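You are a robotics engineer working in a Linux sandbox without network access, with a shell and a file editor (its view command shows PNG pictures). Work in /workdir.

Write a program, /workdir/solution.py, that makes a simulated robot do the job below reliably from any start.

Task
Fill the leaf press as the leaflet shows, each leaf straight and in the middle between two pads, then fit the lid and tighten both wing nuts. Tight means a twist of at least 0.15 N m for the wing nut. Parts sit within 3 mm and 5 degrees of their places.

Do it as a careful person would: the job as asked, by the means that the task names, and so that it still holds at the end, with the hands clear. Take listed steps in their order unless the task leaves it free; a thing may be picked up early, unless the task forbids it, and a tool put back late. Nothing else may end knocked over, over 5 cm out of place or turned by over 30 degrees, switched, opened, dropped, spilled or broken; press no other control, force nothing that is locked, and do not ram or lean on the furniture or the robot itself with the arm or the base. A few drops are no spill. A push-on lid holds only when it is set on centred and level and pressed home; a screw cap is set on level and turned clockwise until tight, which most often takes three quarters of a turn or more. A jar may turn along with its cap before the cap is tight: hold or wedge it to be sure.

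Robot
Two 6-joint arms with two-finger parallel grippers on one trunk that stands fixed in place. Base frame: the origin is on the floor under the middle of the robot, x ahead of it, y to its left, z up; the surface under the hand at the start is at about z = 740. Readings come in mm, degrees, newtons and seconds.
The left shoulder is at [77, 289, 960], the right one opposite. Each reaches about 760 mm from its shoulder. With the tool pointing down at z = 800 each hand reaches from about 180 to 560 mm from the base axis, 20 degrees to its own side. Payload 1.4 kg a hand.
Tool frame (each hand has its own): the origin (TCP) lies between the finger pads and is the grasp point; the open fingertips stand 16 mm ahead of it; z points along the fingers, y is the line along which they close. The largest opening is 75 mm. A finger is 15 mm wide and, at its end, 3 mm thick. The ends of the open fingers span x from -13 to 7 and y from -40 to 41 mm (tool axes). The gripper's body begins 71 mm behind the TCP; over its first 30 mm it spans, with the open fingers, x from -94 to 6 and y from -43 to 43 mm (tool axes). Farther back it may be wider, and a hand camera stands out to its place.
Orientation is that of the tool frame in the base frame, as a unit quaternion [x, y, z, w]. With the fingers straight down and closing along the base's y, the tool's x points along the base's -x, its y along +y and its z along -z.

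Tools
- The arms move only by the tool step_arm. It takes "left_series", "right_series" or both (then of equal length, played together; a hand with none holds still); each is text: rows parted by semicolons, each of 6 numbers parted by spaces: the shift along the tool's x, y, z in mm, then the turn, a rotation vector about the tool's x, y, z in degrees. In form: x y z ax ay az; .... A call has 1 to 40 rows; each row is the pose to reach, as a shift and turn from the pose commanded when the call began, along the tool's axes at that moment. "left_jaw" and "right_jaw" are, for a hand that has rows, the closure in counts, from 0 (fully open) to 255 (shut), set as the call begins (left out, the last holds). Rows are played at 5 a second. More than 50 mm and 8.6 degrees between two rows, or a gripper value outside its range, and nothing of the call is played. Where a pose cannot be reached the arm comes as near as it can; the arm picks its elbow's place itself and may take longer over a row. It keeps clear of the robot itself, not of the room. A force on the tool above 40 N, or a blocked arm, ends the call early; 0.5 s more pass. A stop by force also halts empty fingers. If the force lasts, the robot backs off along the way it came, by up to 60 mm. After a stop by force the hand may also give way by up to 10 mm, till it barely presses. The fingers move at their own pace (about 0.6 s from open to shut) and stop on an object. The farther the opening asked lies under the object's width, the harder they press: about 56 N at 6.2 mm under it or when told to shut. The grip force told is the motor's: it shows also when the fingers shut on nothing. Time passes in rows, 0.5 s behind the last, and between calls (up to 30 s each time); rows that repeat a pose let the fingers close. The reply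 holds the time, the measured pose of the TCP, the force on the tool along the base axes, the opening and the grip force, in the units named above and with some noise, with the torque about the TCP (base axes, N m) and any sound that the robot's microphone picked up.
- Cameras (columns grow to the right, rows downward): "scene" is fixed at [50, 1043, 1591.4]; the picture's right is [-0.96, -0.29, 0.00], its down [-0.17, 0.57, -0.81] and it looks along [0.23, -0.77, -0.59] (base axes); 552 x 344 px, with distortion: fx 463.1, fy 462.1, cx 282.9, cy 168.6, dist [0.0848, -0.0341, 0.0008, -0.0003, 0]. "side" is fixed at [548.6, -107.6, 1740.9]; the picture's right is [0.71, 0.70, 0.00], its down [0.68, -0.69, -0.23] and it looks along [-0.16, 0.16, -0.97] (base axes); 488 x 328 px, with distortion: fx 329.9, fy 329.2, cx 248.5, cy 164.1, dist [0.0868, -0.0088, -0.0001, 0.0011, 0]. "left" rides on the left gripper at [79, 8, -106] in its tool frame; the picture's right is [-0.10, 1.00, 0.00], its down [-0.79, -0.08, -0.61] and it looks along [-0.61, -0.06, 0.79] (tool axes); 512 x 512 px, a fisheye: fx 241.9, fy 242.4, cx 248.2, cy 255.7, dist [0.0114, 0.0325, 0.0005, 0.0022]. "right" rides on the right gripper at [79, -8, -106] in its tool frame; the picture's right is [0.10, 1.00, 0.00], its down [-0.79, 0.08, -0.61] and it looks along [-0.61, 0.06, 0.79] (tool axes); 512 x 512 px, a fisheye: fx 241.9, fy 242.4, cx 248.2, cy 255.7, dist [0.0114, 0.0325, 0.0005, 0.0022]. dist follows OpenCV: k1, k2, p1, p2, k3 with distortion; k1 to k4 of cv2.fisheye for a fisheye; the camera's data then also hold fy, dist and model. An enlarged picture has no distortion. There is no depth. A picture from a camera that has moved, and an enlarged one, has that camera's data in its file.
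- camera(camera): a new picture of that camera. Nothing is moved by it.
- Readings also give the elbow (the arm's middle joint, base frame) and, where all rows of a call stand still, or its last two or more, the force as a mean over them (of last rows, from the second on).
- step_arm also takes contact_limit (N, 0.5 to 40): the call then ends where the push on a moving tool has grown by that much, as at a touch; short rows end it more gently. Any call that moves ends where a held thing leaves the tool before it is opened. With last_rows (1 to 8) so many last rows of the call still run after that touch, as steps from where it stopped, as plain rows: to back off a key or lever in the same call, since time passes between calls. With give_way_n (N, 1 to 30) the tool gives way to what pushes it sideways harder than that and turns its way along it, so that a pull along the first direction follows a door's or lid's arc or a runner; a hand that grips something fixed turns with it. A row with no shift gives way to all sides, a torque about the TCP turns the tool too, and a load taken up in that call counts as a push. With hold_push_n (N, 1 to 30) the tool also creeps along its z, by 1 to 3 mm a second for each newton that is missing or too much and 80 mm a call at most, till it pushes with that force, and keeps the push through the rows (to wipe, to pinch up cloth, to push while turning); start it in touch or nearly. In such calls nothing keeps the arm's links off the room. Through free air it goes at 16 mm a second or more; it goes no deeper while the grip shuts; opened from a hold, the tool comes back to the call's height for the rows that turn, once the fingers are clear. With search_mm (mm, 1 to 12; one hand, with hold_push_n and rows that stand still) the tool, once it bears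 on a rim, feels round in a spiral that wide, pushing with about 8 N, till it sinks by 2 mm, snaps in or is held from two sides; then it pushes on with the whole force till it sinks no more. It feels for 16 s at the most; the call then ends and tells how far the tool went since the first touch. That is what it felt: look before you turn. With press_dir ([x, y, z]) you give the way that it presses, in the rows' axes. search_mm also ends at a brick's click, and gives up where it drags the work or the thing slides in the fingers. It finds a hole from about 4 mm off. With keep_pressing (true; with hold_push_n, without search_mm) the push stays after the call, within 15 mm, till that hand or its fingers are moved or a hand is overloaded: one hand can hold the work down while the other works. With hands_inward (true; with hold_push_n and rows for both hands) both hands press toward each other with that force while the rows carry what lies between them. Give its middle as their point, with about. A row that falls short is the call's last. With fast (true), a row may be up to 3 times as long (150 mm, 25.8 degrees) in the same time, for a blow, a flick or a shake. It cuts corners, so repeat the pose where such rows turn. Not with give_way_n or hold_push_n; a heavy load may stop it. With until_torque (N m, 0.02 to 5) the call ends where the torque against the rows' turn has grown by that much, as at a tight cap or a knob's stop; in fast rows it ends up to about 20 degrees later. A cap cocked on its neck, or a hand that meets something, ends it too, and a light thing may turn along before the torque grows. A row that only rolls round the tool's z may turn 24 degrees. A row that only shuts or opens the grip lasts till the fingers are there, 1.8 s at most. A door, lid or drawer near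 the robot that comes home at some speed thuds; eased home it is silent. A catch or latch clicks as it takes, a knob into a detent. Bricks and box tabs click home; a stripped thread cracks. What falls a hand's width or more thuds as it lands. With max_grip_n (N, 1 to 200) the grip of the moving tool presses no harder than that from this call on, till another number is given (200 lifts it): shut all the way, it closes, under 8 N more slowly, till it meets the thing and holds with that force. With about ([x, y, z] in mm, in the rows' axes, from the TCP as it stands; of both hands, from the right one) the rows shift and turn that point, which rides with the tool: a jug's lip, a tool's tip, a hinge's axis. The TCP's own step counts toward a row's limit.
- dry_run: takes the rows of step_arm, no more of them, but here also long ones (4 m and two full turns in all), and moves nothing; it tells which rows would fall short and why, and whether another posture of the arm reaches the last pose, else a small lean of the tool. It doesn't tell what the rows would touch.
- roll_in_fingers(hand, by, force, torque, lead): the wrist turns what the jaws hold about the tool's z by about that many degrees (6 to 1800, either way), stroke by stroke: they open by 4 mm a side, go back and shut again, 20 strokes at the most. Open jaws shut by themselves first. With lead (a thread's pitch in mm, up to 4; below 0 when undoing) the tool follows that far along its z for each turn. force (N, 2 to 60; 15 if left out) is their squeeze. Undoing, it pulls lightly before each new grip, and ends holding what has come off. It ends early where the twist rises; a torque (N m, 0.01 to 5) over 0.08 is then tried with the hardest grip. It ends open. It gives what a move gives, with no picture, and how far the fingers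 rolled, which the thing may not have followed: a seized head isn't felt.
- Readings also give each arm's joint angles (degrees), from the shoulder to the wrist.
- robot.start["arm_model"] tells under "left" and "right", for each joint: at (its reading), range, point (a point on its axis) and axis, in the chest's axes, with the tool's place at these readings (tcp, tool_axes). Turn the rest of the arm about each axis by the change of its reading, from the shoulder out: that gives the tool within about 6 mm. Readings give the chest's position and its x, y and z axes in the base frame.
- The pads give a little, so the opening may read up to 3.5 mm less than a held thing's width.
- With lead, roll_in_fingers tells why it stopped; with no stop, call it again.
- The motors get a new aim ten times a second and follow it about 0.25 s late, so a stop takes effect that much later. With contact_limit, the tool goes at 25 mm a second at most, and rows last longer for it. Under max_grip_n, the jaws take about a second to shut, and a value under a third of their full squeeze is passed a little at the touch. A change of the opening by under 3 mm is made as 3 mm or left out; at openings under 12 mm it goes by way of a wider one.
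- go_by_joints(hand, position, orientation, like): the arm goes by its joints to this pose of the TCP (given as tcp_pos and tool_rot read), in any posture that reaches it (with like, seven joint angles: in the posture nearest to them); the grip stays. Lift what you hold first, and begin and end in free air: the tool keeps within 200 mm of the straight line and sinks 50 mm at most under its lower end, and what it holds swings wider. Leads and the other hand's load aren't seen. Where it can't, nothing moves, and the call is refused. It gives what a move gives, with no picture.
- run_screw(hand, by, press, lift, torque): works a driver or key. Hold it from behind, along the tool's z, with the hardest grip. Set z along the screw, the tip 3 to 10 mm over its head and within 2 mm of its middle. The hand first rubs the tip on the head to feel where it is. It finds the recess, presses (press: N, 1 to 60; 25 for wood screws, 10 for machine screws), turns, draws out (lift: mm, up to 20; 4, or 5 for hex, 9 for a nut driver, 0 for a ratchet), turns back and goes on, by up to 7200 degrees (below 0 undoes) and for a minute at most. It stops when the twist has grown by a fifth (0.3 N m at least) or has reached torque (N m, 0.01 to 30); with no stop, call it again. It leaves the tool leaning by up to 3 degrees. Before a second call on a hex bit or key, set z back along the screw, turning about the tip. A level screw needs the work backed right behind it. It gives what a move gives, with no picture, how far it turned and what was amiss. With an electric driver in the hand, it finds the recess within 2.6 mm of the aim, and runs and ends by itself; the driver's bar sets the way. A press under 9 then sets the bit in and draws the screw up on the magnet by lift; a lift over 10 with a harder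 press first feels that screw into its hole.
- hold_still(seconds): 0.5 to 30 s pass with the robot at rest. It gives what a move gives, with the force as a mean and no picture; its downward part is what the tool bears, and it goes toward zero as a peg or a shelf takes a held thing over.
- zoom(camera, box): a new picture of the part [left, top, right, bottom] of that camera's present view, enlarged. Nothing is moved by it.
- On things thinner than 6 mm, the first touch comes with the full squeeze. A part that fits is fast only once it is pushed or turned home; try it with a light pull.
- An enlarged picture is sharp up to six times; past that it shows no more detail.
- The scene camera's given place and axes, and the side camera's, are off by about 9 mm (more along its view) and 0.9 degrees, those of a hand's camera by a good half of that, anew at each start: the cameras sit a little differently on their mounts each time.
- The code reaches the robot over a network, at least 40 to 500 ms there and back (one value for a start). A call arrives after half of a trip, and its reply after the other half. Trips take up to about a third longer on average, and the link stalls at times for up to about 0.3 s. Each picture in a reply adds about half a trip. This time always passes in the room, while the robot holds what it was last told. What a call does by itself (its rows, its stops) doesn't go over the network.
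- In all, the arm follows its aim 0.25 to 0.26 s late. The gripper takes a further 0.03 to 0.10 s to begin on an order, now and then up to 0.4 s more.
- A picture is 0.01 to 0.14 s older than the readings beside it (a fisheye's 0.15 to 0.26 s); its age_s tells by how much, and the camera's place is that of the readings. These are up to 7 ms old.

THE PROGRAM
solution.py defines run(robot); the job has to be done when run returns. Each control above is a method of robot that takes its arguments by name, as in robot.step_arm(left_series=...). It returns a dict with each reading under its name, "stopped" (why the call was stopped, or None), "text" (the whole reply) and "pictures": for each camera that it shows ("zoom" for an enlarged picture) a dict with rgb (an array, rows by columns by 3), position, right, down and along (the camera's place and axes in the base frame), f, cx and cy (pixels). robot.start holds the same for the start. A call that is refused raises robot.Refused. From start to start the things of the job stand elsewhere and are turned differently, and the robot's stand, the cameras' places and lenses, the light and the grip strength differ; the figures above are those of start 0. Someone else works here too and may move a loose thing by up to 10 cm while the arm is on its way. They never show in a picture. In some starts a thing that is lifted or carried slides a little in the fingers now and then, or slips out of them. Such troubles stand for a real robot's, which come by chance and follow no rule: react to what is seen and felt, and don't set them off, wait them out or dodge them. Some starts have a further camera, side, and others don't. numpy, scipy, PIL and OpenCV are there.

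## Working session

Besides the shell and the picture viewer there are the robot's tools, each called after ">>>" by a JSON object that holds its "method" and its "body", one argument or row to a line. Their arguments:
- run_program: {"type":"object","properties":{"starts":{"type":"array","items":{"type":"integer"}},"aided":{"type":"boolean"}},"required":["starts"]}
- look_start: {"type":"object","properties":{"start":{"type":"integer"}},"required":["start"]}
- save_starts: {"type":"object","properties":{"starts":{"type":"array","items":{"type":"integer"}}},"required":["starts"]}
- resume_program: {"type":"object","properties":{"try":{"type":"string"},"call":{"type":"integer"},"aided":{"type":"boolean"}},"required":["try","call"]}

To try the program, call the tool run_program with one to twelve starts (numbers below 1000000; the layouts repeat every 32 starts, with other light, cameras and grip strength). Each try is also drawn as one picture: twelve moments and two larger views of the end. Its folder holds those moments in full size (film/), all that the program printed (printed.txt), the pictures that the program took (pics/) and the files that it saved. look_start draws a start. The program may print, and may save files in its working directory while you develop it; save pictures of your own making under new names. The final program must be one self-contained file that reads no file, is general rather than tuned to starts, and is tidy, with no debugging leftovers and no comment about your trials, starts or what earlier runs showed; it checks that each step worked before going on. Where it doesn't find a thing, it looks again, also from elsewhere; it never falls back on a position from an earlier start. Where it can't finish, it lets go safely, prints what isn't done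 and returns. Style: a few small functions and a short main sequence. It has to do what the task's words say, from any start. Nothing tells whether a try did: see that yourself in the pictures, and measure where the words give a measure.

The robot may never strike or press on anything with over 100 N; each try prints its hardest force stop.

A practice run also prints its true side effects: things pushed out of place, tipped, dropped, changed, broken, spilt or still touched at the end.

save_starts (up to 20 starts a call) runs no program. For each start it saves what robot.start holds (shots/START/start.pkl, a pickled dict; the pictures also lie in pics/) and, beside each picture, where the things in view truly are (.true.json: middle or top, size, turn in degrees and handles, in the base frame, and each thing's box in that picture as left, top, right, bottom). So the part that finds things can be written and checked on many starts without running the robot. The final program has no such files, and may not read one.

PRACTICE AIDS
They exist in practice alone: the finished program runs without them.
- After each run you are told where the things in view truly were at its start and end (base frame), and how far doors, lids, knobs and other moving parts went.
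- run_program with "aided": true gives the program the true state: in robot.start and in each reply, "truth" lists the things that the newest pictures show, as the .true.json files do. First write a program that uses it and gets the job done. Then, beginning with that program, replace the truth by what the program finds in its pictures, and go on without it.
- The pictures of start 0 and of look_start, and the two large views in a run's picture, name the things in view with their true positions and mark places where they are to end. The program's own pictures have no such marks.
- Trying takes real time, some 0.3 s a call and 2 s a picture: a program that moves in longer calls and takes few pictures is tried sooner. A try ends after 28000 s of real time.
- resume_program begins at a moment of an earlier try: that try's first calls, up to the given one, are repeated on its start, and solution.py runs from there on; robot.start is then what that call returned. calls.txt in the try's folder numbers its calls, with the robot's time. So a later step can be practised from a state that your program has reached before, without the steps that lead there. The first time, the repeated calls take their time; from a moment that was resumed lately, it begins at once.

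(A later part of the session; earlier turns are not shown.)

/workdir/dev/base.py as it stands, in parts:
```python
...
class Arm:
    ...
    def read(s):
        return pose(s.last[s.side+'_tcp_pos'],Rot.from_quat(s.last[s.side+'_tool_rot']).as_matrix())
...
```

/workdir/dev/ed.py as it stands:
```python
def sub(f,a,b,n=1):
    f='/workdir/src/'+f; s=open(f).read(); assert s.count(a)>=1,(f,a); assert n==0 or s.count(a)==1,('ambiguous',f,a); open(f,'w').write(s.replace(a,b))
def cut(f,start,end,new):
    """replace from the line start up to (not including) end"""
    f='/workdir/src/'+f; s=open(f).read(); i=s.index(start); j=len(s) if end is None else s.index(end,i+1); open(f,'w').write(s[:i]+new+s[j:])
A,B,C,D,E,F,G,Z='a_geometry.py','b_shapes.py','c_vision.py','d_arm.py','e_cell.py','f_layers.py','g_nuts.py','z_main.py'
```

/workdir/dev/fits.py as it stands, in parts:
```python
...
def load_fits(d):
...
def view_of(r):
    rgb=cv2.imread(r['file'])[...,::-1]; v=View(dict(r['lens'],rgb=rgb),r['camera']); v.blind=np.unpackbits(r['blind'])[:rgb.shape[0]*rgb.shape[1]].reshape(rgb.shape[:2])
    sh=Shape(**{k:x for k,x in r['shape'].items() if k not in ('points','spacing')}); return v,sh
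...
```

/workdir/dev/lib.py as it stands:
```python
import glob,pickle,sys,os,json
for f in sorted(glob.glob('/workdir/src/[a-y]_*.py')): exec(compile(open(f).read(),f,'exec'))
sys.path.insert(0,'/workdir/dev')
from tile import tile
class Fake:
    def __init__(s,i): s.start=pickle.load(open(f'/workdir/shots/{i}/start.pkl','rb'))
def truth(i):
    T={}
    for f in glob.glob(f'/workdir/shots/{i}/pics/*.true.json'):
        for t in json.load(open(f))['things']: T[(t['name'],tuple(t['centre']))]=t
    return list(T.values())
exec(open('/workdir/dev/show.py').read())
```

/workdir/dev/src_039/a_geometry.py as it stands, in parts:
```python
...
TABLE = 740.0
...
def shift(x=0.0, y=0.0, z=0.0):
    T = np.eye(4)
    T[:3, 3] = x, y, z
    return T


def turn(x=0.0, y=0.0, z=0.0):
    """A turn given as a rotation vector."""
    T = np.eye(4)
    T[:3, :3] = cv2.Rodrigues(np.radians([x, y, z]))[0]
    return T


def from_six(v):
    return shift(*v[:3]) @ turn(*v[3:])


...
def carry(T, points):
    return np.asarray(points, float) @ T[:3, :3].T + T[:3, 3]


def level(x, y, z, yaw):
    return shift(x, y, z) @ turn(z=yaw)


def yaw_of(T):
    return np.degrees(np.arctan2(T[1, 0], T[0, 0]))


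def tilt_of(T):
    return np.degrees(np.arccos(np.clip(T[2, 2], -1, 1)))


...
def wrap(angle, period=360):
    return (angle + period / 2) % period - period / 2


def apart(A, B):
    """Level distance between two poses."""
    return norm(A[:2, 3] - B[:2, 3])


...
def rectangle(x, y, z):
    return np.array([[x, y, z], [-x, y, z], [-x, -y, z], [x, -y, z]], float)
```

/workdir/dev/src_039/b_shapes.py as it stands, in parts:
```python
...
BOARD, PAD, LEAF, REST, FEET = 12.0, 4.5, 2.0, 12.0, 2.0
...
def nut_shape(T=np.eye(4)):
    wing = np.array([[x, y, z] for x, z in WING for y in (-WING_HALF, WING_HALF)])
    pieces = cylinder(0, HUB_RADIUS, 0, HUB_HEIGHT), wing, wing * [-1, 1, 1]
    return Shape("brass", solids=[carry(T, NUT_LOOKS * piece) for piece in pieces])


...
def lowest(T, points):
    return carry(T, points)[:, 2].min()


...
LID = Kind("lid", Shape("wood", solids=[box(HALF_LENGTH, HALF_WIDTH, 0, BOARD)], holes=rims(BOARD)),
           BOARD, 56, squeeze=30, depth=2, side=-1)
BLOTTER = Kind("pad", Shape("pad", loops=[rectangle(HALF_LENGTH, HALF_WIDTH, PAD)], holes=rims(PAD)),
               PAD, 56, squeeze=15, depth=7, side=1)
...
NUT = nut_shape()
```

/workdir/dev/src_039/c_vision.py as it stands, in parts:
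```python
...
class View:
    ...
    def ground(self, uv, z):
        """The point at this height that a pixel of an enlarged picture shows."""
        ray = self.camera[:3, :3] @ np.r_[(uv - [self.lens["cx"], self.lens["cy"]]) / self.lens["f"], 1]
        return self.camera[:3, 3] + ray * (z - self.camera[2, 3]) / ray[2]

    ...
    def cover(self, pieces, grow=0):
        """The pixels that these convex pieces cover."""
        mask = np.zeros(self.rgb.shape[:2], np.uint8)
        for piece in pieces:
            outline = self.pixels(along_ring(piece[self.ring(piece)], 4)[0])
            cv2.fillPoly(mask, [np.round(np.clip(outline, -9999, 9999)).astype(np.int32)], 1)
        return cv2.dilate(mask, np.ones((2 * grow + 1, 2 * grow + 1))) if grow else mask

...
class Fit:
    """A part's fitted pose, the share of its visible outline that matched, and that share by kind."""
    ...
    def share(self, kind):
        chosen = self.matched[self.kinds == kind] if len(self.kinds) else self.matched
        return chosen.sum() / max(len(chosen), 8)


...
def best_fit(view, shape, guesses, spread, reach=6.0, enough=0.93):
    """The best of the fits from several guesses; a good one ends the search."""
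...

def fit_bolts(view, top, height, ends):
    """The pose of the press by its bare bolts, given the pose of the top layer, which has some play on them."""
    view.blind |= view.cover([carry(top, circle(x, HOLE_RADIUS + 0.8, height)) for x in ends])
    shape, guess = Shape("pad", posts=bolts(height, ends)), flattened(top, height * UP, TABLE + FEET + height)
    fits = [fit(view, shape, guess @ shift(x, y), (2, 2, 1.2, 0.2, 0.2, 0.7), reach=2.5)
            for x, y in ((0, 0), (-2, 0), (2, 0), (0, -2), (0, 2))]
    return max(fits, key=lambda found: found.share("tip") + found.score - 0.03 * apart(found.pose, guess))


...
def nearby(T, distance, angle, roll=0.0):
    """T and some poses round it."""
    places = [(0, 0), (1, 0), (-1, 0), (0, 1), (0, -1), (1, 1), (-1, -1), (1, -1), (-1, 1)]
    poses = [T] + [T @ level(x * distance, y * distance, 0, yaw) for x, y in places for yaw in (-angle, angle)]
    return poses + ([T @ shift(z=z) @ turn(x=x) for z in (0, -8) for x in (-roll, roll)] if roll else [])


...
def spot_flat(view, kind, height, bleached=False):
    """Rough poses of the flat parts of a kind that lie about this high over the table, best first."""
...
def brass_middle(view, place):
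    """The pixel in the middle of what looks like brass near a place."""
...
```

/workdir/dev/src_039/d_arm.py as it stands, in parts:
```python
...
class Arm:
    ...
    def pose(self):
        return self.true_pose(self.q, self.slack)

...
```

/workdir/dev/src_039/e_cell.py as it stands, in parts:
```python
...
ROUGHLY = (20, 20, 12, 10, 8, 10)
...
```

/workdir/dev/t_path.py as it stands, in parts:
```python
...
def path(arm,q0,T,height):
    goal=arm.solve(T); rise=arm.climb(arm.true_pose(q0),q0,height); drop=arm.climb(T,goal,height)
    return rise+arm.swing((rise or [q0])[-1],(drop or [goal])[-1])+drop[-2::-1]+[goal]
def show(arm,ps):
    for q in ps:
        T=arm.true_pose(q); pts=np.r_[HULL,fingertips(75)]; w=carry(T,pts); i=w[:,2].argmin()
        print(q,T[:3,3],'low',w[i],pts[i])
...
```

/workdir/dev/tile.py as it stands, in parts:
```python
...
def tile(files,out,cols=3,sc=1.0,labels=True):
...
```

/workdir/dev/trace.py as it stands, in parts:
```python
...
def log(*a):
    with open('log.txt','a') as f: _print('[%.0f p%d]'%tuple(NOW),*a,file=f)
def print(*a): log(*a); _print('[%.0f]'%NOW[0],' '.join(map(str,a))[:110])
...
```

View /workdir/view/a.png

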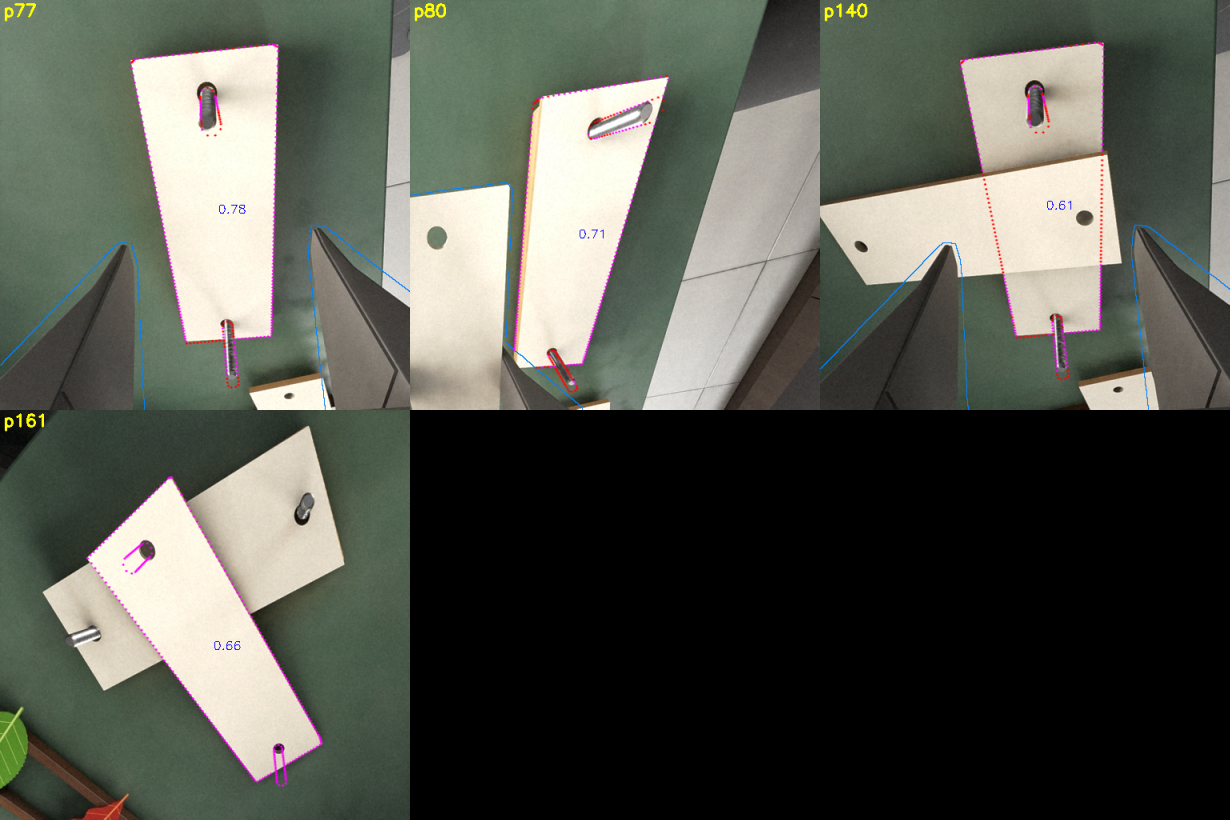

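View /workdir/view/b.png

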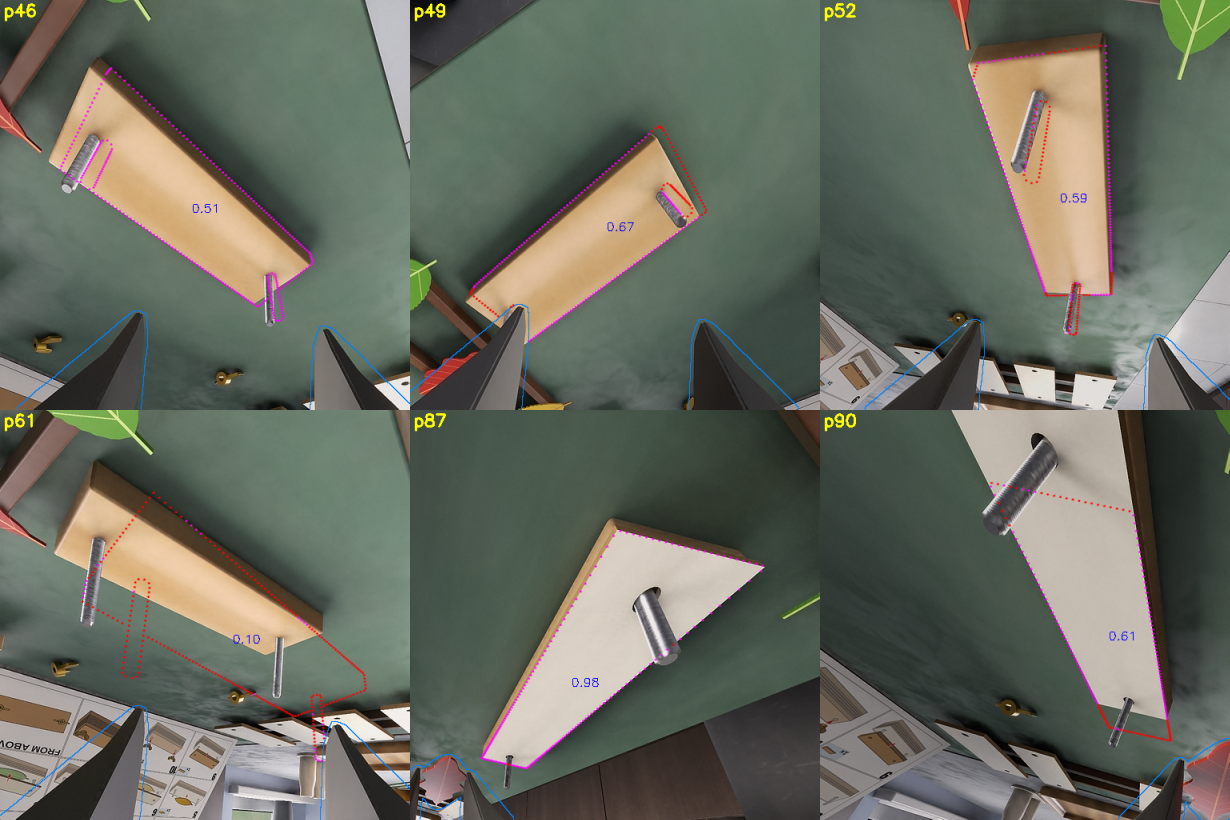

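```bash
cd /workdir
cat > /tmp/t2.py <<'EOF'
import sys,time
sys.argv=['x']; __name__='m'
exec(open('/workdir/dev/fits.py').read())
def P(T): return '(%.1f %.1f %.1f y%.1f t%.1f)'%(*T[:3,3],yaw_of(T),tilt_of(T))
def roaming_fit(view, shape, guesses, spread, reach, enough):
    best = best_fit(view, shape, guesses, spread, reach, enough)
    for _ in range(5):
        around = [best.pose @ from_six(share * step) for step in np.diag(spread) for share in (-0.5, 0.5)]
        found = best if best.score >= enough else best_fit(view, shape, [best.pose] + around, spread, reach, enough)
        if found.score < best.score + 0.01: break
        best = found
    return best
import re
for run in ('039_start55','039_start59','039_start60','039_start63','039_start81','039_start83'):
    d='/workdir/runs/'+run; F,pics=load_fits(d); ns=[]; c=0
    for l in open(d+'/log.txt'):
        c+='DONE calibrate' in l
        if c<2 and 'right MISSED' in l: ns.append(int(re.search(r' p(\d+)\]',l)[1]))
    for n in ns:
        r=[r for r in F if r['n']==n][0]; v,sh=view_of(r); t=time.time()
        g=sorted(spot_flat(v,LID,FEET),key=lambda T:apart(T,r['guess']))[:1]
        g=[T@turn(z=180*round(wrap(yaw_of(r['guess'])-yaw_of(T))/180)) for T in g]
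        f=roaming_fit(v,sh,g+[r['pose']],(20,20,24,10,10,10),10,0.88)
        print(run,n,'guess',P(r['guess']),'spot',[P(T) for T in g],'->',P(f.pose),'s%.2f post%.2f  %.1fs'%(f.score,f.share('post'),time.time()-t))
EOF
python /tmp/t2.py
```

```text
039_start55 11 guess (386.9 115.6 741.4 y4.3 t0.0) spot ['(392.0 142.0 742.0 y6.0 t0.0)'] -> (388.4 137.8 751.4 y4.3 t3.9) s0.92 post0.79  0.8s
039_start59 11 guess (341.2 241.5 741.7 y157.2 t0.0) spot ['(360.0 216.0 742.0 y156.0 t0.0)'] -> (361.6 219.3 740.1 y157.5 t3.1) s0.96 post0.96  0.7s
039_start59 14 guess (340.6 241.9 742.1 y157.2 t0.0) spot ['(360.0 214.0 742.0 y156.0 t0.0)'] -> (362.3 215.9 741.9 y157.5 t4.2) s0.96 post0.88  0.7s
039_start59 17 guess (340.7 242.1 742.0 y157.3 t0.0) spot ['(354.0 216.0 742.0 y156.0 t0.0)'] -> (356.3 222.8 737.1 y157.5 t2.8) s0.95 post0.95  0.7s
039_start60 11 guess (350.8 113.6 741.6 y60.3 t0.0) spot ['(350.0 66.0 742.0 y60.0 t0.0)'] -> (359.6 81.7 731.7 y60.6 t8.3) s0.93 post0.83  0.7s
039_start60 14 guess (352.7 113.7 742.1 y60.2 t0.0) spot ['(352.0 84.0 742.0 y66.0 t0.0)'] -> (359.9 83.3 734.9 y60.7 t8.4) s0.94 post0.87  0.7s
039_start60 17 guess (353.0 113.2 741.9 y60.2 t0.0) spot ['(362.0 80.0 742.0 y60.0 t0.0)'] -> (354.1 86.9 723.7 y61.0 t8.2) s0.97 post0.96  0.7s
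039_start60 20 guess (353.0 113.5 741.9 y60.1 t0.0) spot ['(364.0 84.0 742.0 y60.0 t0.0)'] -> (359.5 84.6 734.4 y60.8 t8.3) s0.92 post0.87  0.7s
039_start60 46 guess (371.8 50.6 742.2 y100.6 t0.0) spot ['(370.0 24.0 742.0 y102.0 t0.0)'] -> (374.8 23.0 731.1 y101.7 t8.6) s0.95 post0.89  0.7s
039_start60 49 guess (373.6 51.9 741.7 y100.4 t0.0) spot ['(372.0 28.0 742.0 y102.0 t0.0)'] -> (372.8 28.5 737.3 y101.3 t9.3) s0.98 post0.95  0.8s
039_start60 52 guess (374.1 51.5 742.0 y100.5 t0.0) spot ['(366.0 24.0 742.0 y102.0 t0.0)'] -> (370.4 30.0 722.6 y101.9 t8.5) s0.90 post0.88  0.7s
039_start60 55 guess (373.8 51.9 742.0 y100.6 t0.0) spot ['(380.0 24.0 742.0 y102.0 t0.0)'] -> (378.3 21.4 734.5 y101.3 t8.1) s0.97 post0.90  0.7s
039_start60 58 guess (373.6 52.0 742.0 y100.5 t0.0) spot ['(362.0 24.0 742.0 y102.0 t0.0)'] -> (377.7 19.7 725.3 y101.7 t8.4) s0.93 post0.86  0.7s
039_start60 61 guess (373.8 51.4 742.1 y100.5 t0.0) spot [] -> (311.4 3.6 794.7 y104.7 t13.1) s0.35 post0.24  2.3s
039_start63 11 guess (380.5 164.9 741.9 y129.6 t0.0) spot ['(378.0 204.0 742.0 y132.0 t0.0)'] -> (376.3 196.5 751.9 y132.5 t4.3) s0.88 post0.60  0.8s
039_start63 14 guess (379.4 166.5 742.0 y129.5 t0.0) spot ['(380.0 196.0 742.0 y132.0 t0.0)'] -> (373.7 193.9 750.4 y132.6 t4.2) s0.92 post0.84  0.7s
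039_start63 17 guess (379.5 166.1 741.9 y129.5 t0.0) spot ['(382.0 198.0 742.0 y132.0 t0.0)'] -> (377.4 193.6 753.8 y132.6 t4.7) s0.95 post0.95  0.7s
039_start63 20 guess (379.4 166.5 742.0 y129.6 t0.0) spot ['(380.0 200.0 742.0 y132.0 t0.0)'] -> (377.4 193.8 753.4 y132.5 t4.5) s0.95 post0.94  0.7s
039_start63 46 guess (299.8 119.5 741.5 y79.5 t0.0) spot ['(296.0 154.0 742.0 y84.0 t0.0)'] -> (295.0 149.9 746.6 y82.4 t4.6) s0.89 post0.71  0.7s
039_start63 49 guess (301.1 120.9 742.5 y79.1 t0.0) spot ['(292.0 150.0 742.0 y78.0 t0.0)'] -> (292.0 150.1 746.5 y82.5 t4.3) s0.94 post0.85  0.7s
039_start63 52 guess (300.9 121.6 742.3 y79.3 t0.0) spot ['(292.0 152.0 742.0 y84.0 t0.0)'] -> (295.4 150.5 752.6 y82.7 t5.0) s0.96 post0.95  0.8s
039_start63 55 guess (301.4 121.5 742.0 y79.3 t0.0) spot ['(292.0 152.0 742.0 y84.0 t0.0)'] -> (291.4 151.2 744.4 y82.2 t4.5) s0.88 post0.51  0.7s
039_start63 58 guess (302.5 122.0 742.2 y79.5 t0.0) spot ['(294.0 154.0 742.0 y78.0 t0.0)'] -> (292.5 150.1 748.5 y82.7 t4.4) s0.92 post0.80  0.7s
039_start63 61 guess (301.8 121.7 742.1 y79.5 t0.0) spot ['(298.0 152.0 742.0 y84.0 t0.0)'] -> (292.7 148.5 756.1 y82.9 t4.4) s0.95 post0.91  0.7s
039_start81 12 guess (487.4 174.1 741.8 y9.4 t0.0) spot ['(488.0 198.0 742.0 y0.0 t0.0)'] -> (492.5 197.1 761.7 y5.7 t5.5) s0.94 post0.97  0.7s
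039_start81 15 guess (487.0 174.6 741.8 y9.5 t0.0) spot ['(490.0 210.0 742.0 y18.0 t0.0)'] -> (488.7 199.2 763.4 y5.6 t7.3) s0.97 post0.96  0.8s
039_start81 18 guess (487.8 174.9 742.0 y9.6 t0.0) spot ['(476.0 188.0 742.0 y6.0 t0.0)'] -> (493.0 194.1 754.8 y6.4 t4.2) s0.98 post0.90  0.7s
039_start81 21 guess (487.9 175.4 741.9 y9.8 t0.0) spot ['(478.0 192.0 742.0 y6.0 t0.0)'] -> (494.3 193.9 755.8 y6.2 t4.1) s0.95 post0.80  0.8s
039_start81 39 guess (487.9 174.7 742.1 y9.7 t0.0) spot ['(482.0 216.0 742.0 y18.0 t0.0)'] -> (487.3 200.8 761.2 y5.7 t7.7) s0.98 post0.96  0.7s
039_start81 48 guess (488.0 174.4 742.1 y9.7 t0.0) spot ['(480.0 216.0 742.0 y24.0 t0.0)'] -> (487.1 198.8 761.2 y5.8 t7.5) s0.96 post0.91  0.7s
039_start81 57 guess (487.9 174.7 742.1 y9.7 t0.0) spot ['(482.0 214.0 742.0 y18.0 t0.0)'] -> (488.0 199.3 761.3 y5.6 t7.5) s0.95 post0.91  0.7s
039_start81 66 guess (488.2 174.5 742.0 y9.6 t0.0) spot ['(488.0 194.0 742.0 y-6.0 t0.0)'] -> (488.7 198.5 761.4 y5.5 t7.5) s0.94 post0.89  0.7s
039_start81 75 guess (488.2 173.5 741.8 y9.6 t0.0) spot ['(484.0 198.0 742.0 y0.0 t0.0)'] -> (488.8 199.2 761.3 y5.6 t7.5) s0.95 post0.90  0.7s
039_start83 11 guess (327.0 129.3 741.3 y95.8 t0.0) spot ['(342.0 158.0 742.0 y96.0 t0.0)'] -> (340.6 153.1 748.2 y96.7 t4.2) s0.93 post0.81  0.7s
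```

```bash
cd /workdir; cat > /tmp/t3.py <<'EOF'
import glob,re,numpy as np
for d in sorted(glob.glob('/workdir/runs/03[2-9]*')):
    try: L=open(d+'/log.txt').read().split('\n')
    except: continue
    last=None; out=[]; mv=[]
    for l in L:
        if 'pick press base' in l: last=None
        if 'MOVED' in l and 'nut' not in l: mv.append(l[:40])
        m=re.search(r'\[(\d+) .*sight_press (\w+) \(([-\d.]+) ([-\d.]+)',l)
        if m:
            p=np.array([float(m[3]),float(m[4])])
            if last is not None and np.linalg.norm(p-last[0])>12: out.append((m[1],last[1],m[2],(p-last[0]).round().tolist()))
            last=p,m[2]
    if out or mv: print(d[-13:],out,mv[:4])
EOF
python /tmp/t3.py
cat > /tmp/t4.py <<'EOF'
import sys,time,re
sys.argv=['x']; __name__='m'
exec(open('/workdir/dev/fits.py').read())
for d in sorted(glob.glob('/workdir/runs/02[5-9]*')+glob.glob('/workdir/runs/03[2-9]*')):
    if not os.path.exists(d+'/fits.pkl') or not os.path.exists(d+'/log.txt'): continue
    try: F,pics=load_fits(d)
    except Exception as e: continue
    res={'base':[],'pad':[],'lid':[]}; sc=[]
    for r in F:
        s=r['shape']
        if r['score']<0.85 or r['file'] is None or s['holes'] or not (s['slop'] or (s['posts'] and s['solids'])): continue
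        k='base' if s['posts'] else 'pad' if s['material']=='pad' else 'lid'
        if len(res[k])>=12: continue
        try: v,sh=view_of(r)
        except Exception: continue
        h=sh.points[:,2].max() if k!='base' else BOARD
        m=(v.cover([carry(r['pose'],rectangle(76,25,h))])>v.cover([carry(r['pose'],rectangle(52,22,h))]))&(v.blind==0)
        if m.sum()<100: continue
        R,G,B=np.median(v.rgb[m],axis=0); res[k].append(((R-B)/R,R))
    if res['pad']: print(d[-12:],' | '.join('%s %.2f..%.2f R%d'%(k,min(a for a,_ in x),max(a for a,_ in x),np.median([b for _,b in x])) for k,x in res.items() if x))
EOF
python /tmp/t4.py
```

```text
s/032_start24 [('56', 'left', 'right', [-7.0, -15.0])] ['[793 p125] pick lid MOVED']
s/032_start34 [('1169', 'left', 'left', [32.0, 33.0])] []
s/032_start35 [('348', 'left', 'left', [-11.0, 5.0]), ('350', 'left', 'left', [12.0, -4.0])] []
s/036_start44 [('300', 'left', 'left', [22.0, 24.0])] []
s/037_start21 [('407', 'right', 'left', [42.0, -13.0])] []
ns/037_start4 [('72', 'left', 'right', [9.0, 9.0])] []
s/038_start15 [('51', 'left', 'right', [-7.0, -17.0])] []
s/038_start19 [('664', 'left', 'left', [-13.0, 9.0])] []
ns/038_start4 [('53', 'left', 'right', [9.0, 9.0])] []
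ns/038_start9 [] ['[226 p49] pick lid MOVED']
s/039_start54 [('55', 'left', 'right', [-5.0, -12.0])] []
s/039_start56 [('46', 'left', 'right', [-8.0, -16.0])] []
s/039_start60 [] ['[411 p79] pick red leaf MOVED']
s/039_start81 [] ['[182 p39] pick press base MOVED', '[229 p48] pick press base MOVED', '[279 p57] pick press base MOVED', '[327 p66] pick press base MOVED']
s/039_start83 [('283', 'right', 'right', [11.0, 5.0])] []
s/025_start0 base 0.20..0.37 R254 | pad 0.02..0.17 R252 | lid 0.31..0.31 R254
s/025_start1 base 0.32..0.38 R211 | pad 0.04..0.07 R223 | lid 0.33..0.38 R211
/025_start10 base 0.16..0.34 R253 | pad 0.00..0.11 R246 | lid 0.18..0.32 R254
/025_start29 base 0.26..0.38 R244 | pad 0.00..0.09 R246
s/025_start6 base 0.31..0.44 R206 | pad 0.07..0.11 R232 | lid 0.29..0.42 R233
s/025_start8 base 0.29..0.43 R253 | pad 0.01..0.18 R253 | lid 0.37..0.47 R244
s/027_start0 base 0.20..0.38 R254 | pad 0.04..0.17 R254 | lid 0.11..0.38 R254
/027_start12 base 0.32..0.40 R245 | pad 0.08..0.08 R246
/027_start20 base 0.21..0.37 R254 | pad 0.05..0.14 R254 | lid 0.23..0.43 R253
/027_start24 base 0.38..0.48 R208 | pad 0.04..0.14 R238
/027_start29 base 0.25..0.38 R254 | pad 0.01..0.09 R247
s/027_start3 base 0.18..0.31 R247 | pad 0.04..0.06 R250
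s/027_start5 base 0.38..0.50 R241 | pad 0.06..0.17 R237
s/027_start8 base 0.29..0.43 R252 | pad 0.10..0.18 R243 | lid 0.31..0.51 R229
/032_start24 base 0.38..0.48 R214 | pad 0.08..0.14 R241 | lid 0.43..0.47 R188
/032_start29 base 0.26..0.38 R245 | pad 0.00..0.09 R244 | lid 0.19..0.43 R254
/032_start34 base 0.31..0.40 R232 | pad 0.00..0.10 R254 | lid 0.29..0.37 R254
/032_start35 base 0.36..0.49 R231 | pad 0.08..0.16 R252 | lid 0.32..0.53 R254
/032_start37 base 0.16..0.32 R229 | pad -0.03..0.08 R232 | lid 0.16..0.33 R222
/032_start44 base 0.32..0.44 R237 | pad 0.01..0.12 R253 | lid 0.30..0.52 R235
/032_start45 base 0.24..0.35 R253 | pad 0.02..0.07 R239 | lid 0.28..0.41 R250
/032_start49 base 0.37..0.44 R220 | pad 0.04..0.13 R243 | lid 0.32..0.47 R207
/038_start14 base 0.19..0.32 R232 | pad -0.10..0.03 R253 | lid 0.07..0.29 R233
/038_start15 base 0.36..0.50 R196 | pad 0.08..0.18 R220 | lid 0.32..0.40 R213
/038_start16 base 0.05..0.41 R210 | pad 0.00..0.07 R254 | lid 0.10..0.22 R254
/038_start19 base 0.21..0.38 R220 | pad -0.09..0.08 R219
/038_start21 base 0.23..0.36 R253 | pad 0.00..0.07 R249 | lid 0.26..0.42 R250
s/038_start4 base 0.36..0.41 R216 | pad 0.06..0.08 R239 | lid 0.28..0.45 R208
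s/038_start7 base 0.25..0.38 R242 | pad 0.00..0.09 R251 | lid 0.30..0.45 R229
s/038_start9 base 0.29..0.39 R219 | pad 0.01..0.05 R232 | lid 0.28..0.43 R205
/039_start54 base 0.39..0.49 R219 | pad 0.01..0.15 R235 | lid 0.43..0.49 R207
/039_start55 base 0.12..0.47 R251 | pad -0.04..0.19 R254 | lid 0.12..0.51 R253
/039_start56 base 0.35..0.45 R232 | pad 0.02..0.13 R254 | lid 0.40..0.46 R201
/039_start57 base 0.42..0.49 R234 | pad 0.00..0.18 R254 | lid 0.40..0.47 R225
/039_start58 base 0.19..0.35 R241 | pad 0.00..0.07 R242 | lid 0.18..0.37 R231
/039_start59 base 0.33..0.41 R233 | pad 0.03..0.10 R244 | lid 0.35..0.45 R236
/039_start60 base 0.26..0.33 R208 | pad -0.01..0.10 R201
/039_start62 base 0.33..0.42 R243 | pad 0.04..0.12 R247 | lid 0.27..0.40 R243
/039_start66 base 0.27..0.39 R233 | pad 0.00..0.07 R245 | lid 0.24..0.38 R242
/039_start83 base 0.20..0.36 R253 | pad -0.02..0.09 R236 | lid -0.02..0.42 R246
```

```bash
cd /workdir; cat > /tmp/e2.py <<'EOF'
exec(open('/workdir/dev/ed.py').read())
sub(C,'''def fit_bolts(''','''def roaming_fit(view, shape, guesses, spread, reach=6.0, enough=0.93):
    """The same, but it goes on from poses round the best one for as long as that helps."""
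    best = best_fit(view, shape, guesses, spread, reach, enough)
    for _ in range(5):
        around = [best.pose @ from_six(share * step) for step in np.diag(spread) for share in (-0.5, 0.5)]
        found = best if best.score >= enough else best_fit(view, shape, [best.pose] + around, spread, reach, enough)
        if found.score < best.score + 0.01:
            break
        best = found
    return best


def fit_bolts(''')
EOF
python /tmp/e2.py
cat > /tmp/t5.py <<'EOF'
import sys,time,re
sys.argv=['x']; __name__='m'
exec(open('/workdir/dev/fits.py').read())
def P(T): return '(%.1f %.1f %.1f y%.1f t%.1f)'%(*T[:3,3],yaw_of(T),tilt_of(T))
F,pics=load_fits('/workdir/runs/039_start63'); ims=[]
for n in (140,158,161,166,170,173,179,187):
    r=[r for r in F if r['n']==n][0]; v,sh=view_of(r); t=time.time(); print(n)
    for h in (8,35,52):
        for g in spot_flat(v,BLOTTER,h):
            if apart(g,shift(330,120))>130: continue
            f0=best_fit(v,BLOTTER.shape,nearby(g,8,4,roll=15),ROUGHLY,reach=8)
            f=roaming_fit(v,BLOTTER.shape,[f0.pose],(16,16,24,20,20,10),8,0.9)
            print('  ',h,P(g),'-> s%.2f h%.2f'%(f0.score,f0.share('hole')),P(f.pose),'s%.2f h%.2f'%(f.score,f.share('hole')))
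    print('   %.1fs'%(time.time()-t))
EOF
python /tmp/t5.py; for d in runs/03[2-9]*; do [ -f $d/log.txt ] && grep -B1 misplaced $d/log.txt | grep -o 'top(.*) s[0-9.]*' | grep -o 's[0-9.]*$'; done | sort | uniq -c
```

```text
140
   8 (300.0 124.0 748.0 y78.0 t0.0) -> s0.70 h0.79 (300.3 118.7 755.0 y79.4 t0.8) s0.69 h0.79
   8 (350.0 112.0 748.0 y168.0 t0.0) -> s0.96 h0.79 (344.0 107.9 756.0 y178.1 t11.5) s0.97 h0.88
   35 (302.0 118.0 775.0 y78.0 t0.0) -> s0.70 h0.79 (300.3 118.7 755.0 y79.4 t0.8) s0.69 h0.79
   35 (350.0 100.0 775.0 y168.0 t0.0) -> s0.97 h0.88 (344.0 107.9 756.0 y178.1 t11.5) s0.98 h0.88
   52 (296.0 78.0 792.0 y78.0 t0.0) -> s0.70 h0.79 (300.3 118.7 755.0 y79.4 t0.8) s0.70 h0.79
   52 (350.0 90.0 792.0 y150.0 t0.0) -> s0.96 h0.83 (344.0 107.9 756.0 y178.1 t11.5) s0.97 h0.88
   5.8s
158
   8 (300.0 120.0 748.0 y78.0 t0.0) -> s0.72 h0.71 (302.5 120.8 755.9 y79.3 t0.3) s0.72 h0.71
   8 (350.0 108.0 748.0 y0.0 t0.0) -> s0.99 h1.00 (346.6 110.2 759.4 y-1.8 t10.5) s0.99 h0.92
   35 (304.0 124.0 775.0 y78.0 t0.0) -> s0.72 h0.71 (302.5 120.8 755.9 y79.3 t0.3) s0.72 h0.71
   35 (354.0 110.0 775.0 y0.0 t0.0) -> s1.00 h1.00 (346.6 110.2 759.1 y-1.8 t10.3) s0.99 h1.00
   52 (304.0 118.0 792.0 y78.0 t0.0) -> s0.72 h0.71 (302.5 120.8 755.9 y79.3 t0.3) s0.72 h0.71
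   52 (354.0 112.0 792.0 y0.0 t0.0) -> s0.98 h1.00 (346.6 110.2 759.4 y-1.8 t10.4) s0.99 h1.00
   5.1s
161
   8 (302.0 120.0 748.0 y78.0 t0.0) -> s0.71 h0.67 (302.5 120.8 755.9 y79.4 t0.3) s0.70 h0.62
   8 (352.0 108.0 748.0 y0.0 t0.0) -> s0.96 h0.88 (346.1 109.8 757.3 y-2.0 t10.9) s0.97 h0.92
   35 (304.0 120.0 775.0 y78.0 t0.0) -> s0.71 h0.67 (302.5 120.8 755.9 y79.4 t0.3) s0.70 h0.62
   35 (354.0 112.0 775.0 y6.0 t0.0) -> s0.97 h0.83 (346.1 109.8 757.3 y-2.0 t10.9) s0.97 h0.96
   52 (308.0 128.0 792.0 y78.0 t0.0) -> s0.71 h0.67 (302.5 120.8 755.9 y79.4 t0.3) s0.70 h0.62
   52 (356.0 112.0 792.0 y0.0 t0.0) -> s0.76 h0.12 (346.1 109.8 757.3 y-2.0 t10.9) s0.96 h0.88
   5.1s
166
   8 (344.0 108.0 748.0 y0.0 t0.0) -> s0.99 h1.00 (346.1 110.1 759.1 y-1.6 t10.7) s0.99 h1.00
   35 (344.0 114.0 775.0 y0.0 t0.0) -> s0.98 h0.92 (346.1 110.1 759.1 y-1.6 t10.7) s0.99 h0.92
   52 (344.0 122.0 792.0 y174.0 t0.0) -> s0.99 h1.00 (346.1 110.1 759.1 y178.4 t10.7) s0.98 h0.92
   1.9s
170
   8 (302.0 124.0 748.0 y78.0 t0.0) -> s0.70 h0.62 (300.7 123.3 751.8 y79.5 t1.0) s0.70 h0.62
   8 (350.0 108.0 748.0 y12.0 t0.0) -> s0.98 h0.94 (344.3 111.9 752.4 y-1.6 t11.3) s0.99 h0.94
   35 (304.0 148.0 775.0 y78.0 t0.0) -> s0.70 h0.62 (300.7 123.3 751.8 y79.5 t1.0) s0.70 h0.62
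   35 (352.0 130.0 775.0 y12.0 t0.0) -> s0.98 h0.80 (344.3 111.9 752.4 y-1.6 t11.2) s0.98 h0.94
   52 (304.0 150.0 792.0 y78.0 t0.0) -> s0.70 h0.62 (300.7 123.3 751.8 y79.5 t1.0) s0.70 h0.62
   52 (354.0 140.0 792.0 y12.0 t0.0) -> s0.94 h0.33 (344.9 115.0 756.1 y-1.5 t11.4) s0.97 h0.86
   4.4s
173
   8 (300.0 122.0 748.0 y78.0 t0.0) -> s0.71 h0.75 (300.7 123.9 752.8 y79.5 t1.2) s0.70 h0.75
   8 (348.0 106.0 748.0 y12.0 t0.0) -> s0.98 h1.00 (344.3 112.4 753.1 y-1.8 t11.5) s0.97 h0.96
   35 (302.0 144.0 775.0 y78.0 t0.0) -> s0.59 h0.29 (300.7 123.9 752.8 y79.5 t1.2) s0.71 h0.75
   35 (350.0 128.0 775.0 y12.0 t0.0) -> s0.99 h1.00 (344.3 112.4 753.1 y-1.8 t11.5) s0.98 h0.96
   52 (302.0 150.0 792.0 y78.0 t0.0) -> s0.58 h0.25 (300.7 123.9 752.8 y79.5 t1.2) s0.71 h0.75
   52 (352.0 142.0 792.0 y18.0 t0.0) -> s0.74 h0.42 (344.3 112.4 753.1 y-1.8 t11.4) s0.98 h0.96
   5.0s
179
   8 (298.0 164.0 748.0 y84.0 t0.0) -> s0.71 h0.79 (300.0 140.1 765.0 y81.9 t3.8) s0.71 h0.79
   8 (346.0 132.0 748.0 y36.0 t0.0) -> s0.18 h0.29 (333.5 116.0 758.8 y50.1 t23.3) s0.18 h0.17
   35 (300.0 128.0 775.0 y84.0 t0.0) -> s0.72 h0.83 (300.0 140.1 765.0 y81.9 t3.8) s0.71 h0.79
   35 (350.0 124.0 775.0 y168.0 t0.0) -> s1.00 h1.00 (344.3 129.6 769.1 y-179.0 t9.8) s1.00 h1.00
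   52 (300.0 110.0 792.0 y84.0 t0.0) -> s0.71 h0.79 (300.0 140.1 765.0 y81.9 t3.8) s0.71 h0.79
   52 (350.0 104.0 792.0 y168.0 t0.0) -> s1.00 h1.00 (344.3 129.5 769.1 y-179.0 t9.8) s1.00 h1.00
   5.4s
187
   8 (350.0 138.0 748.0 y168.0 t0.0) -> s0.95 h1.00 (348.6 120.1 762.5 y-178.6 t8.5) s0.95 h1.00
   35 (352.0 106.0 775.0 y168.0 t0.0) -> s0.93 h1.00 (348.6 119.9 762.7 y-178.6 t8.5) s0.95 h1.00
   52 (350.0 88.0 792.0 y168.0 t0.0) -> s0.94 h1.00 (348.6 119.5 763.0 y-178.5 t8.5) s0.95 h1.00
   2.1s
      1 s0.89
      1 s0.95
      2 s0.96
      2 s0.97
     15 s0.98
    152 s0.99
     27 s1.00
```

```bash
cd /workdir; for d in runs/03[2-9]*; do [ -f $d/log.txt ] && grep 'sight_press [a-z]* (' $d/log.txt | grep -v post | grep -o 'top(.*) s[0-9.]*' | grep -o 's[0-9.]*$'; done | sort | uniq -c | head -12
cat > /tmp/t6.py <<'EOF'
import sys,time,re
sys.argv=['x']; __name__='m'
exec(open('/workdir/dev/fits.py').read())
def P(T): return '(%.1f %.1f %.1f y%.1f t%.1f roll%.1f low%.1f)'%(*T[:3,3],yaw_of(T),tilt_of(T),np.degrees(np.arcsin(T[2,0])),lowest(T,NUT.points))
ims=[]
for run,ns in (('039_start57',(161,163,165,175)),('039_start62',(135,137,145,157)),('039_start66',(147,148,160,172))):
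  F,pics=load_fits('/workdir/runs/'+run)
  for n in ns:
    r=[r for r in F if r['n']==n][0]; v,sh=view_of(r); t=time.time()
    place=np.r_[r['guess'][:2,3],TABLE]; uv=brass_middle(v,place); best=Fit(np.eye(4))
    for roll in (-19,19):
        R=turn(x=90)@turn(z=roll); middle=carry(R,[0,0,9]); resting=shift(-middle[0],-middle[1],-lowest(R,NUT.points))@R
        x,y,_=v.ground(uv,place[2]+middle[2]+resting[2,3])
        f=best_fit(v,nut_shape(resting),[level(x,y,TABLE,a) for a in range(0,360,20)],[6,6,3,5,5,20],reach=4,enough=0.97)
        f.pose=f.pose@resting; best=max(best,f,key=lambda f:f.score)
    print(run,n,P(best.pose),'s%.2f %.1fs'%(best.score,time.time()-t)); ims.append(show(v,NUT,best))
tile(ims,'/workdir/view/t.png',4,.6)
EOF
python /tmp/t6.py
```

```text
      1 s0.74
      1 s0.77
      1 s0.81
      1 s0.82
      1 s0.83
      3 s0.89
      2 s0.90
      1 s0.91
      3 s0.92
      2 s0.93
      4 s0.94
      9 s0.95
039_start57 161 (525.5 184.8 745.8 y-95.0 t90.7 roll17.5 low738.3) s0.91 1.0s
039_start57 163 (525.2 184.3 748.9 y-94.9 t90.7 roll17.6 low741.4) s0.90 1.0s
039_start57 165 (526.2 184.6 747.5 y-94.6 t90.8 roll17.1 low740.1) s0.94 1.1s
039_start57 175 (525.2 178.5 743.9 y-94.3 t89.2 roll16.7 low736.6) s0.82 0.9s
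039_start62 135 (357.6 167.9 747.4 y-164.8 t89.7 roll16.8 low740.0) s0.97 0.5s
039_start62 137 (359.6 168.2 747.6 y-165.3 t88.8 roll15.7 low740.2) s0.96 0.9s
039_start62 145 (353.6 173.0 748.8 y-165.2 t90.5 roll17.6 low741.4) s0.97 0.8s
039_start62 157 (348.9 193.4 747.3 y19.0 t88.3 roll-17.3 low740.0) s0.24 0.8s
039_start66 147 (427.2 157.3 748.1 y-162.0 t91.7 roll16.7 low740.5) s0.93 0.9s
039_start66 148 (425.8 158.7 747.0 y-161.7 t89.8 roll16.8 low739.6) s0.97 0.8s
039_start66 160 (425.9 158.5 746.9 y-161.4 t89.7 roll16.7 low739.6) s0.97 0.8s
039_start66 172 (425.0 156.5 747.6 y-161.7 t90.0 roll17.6 low740.2) s0.98 0.5s
```

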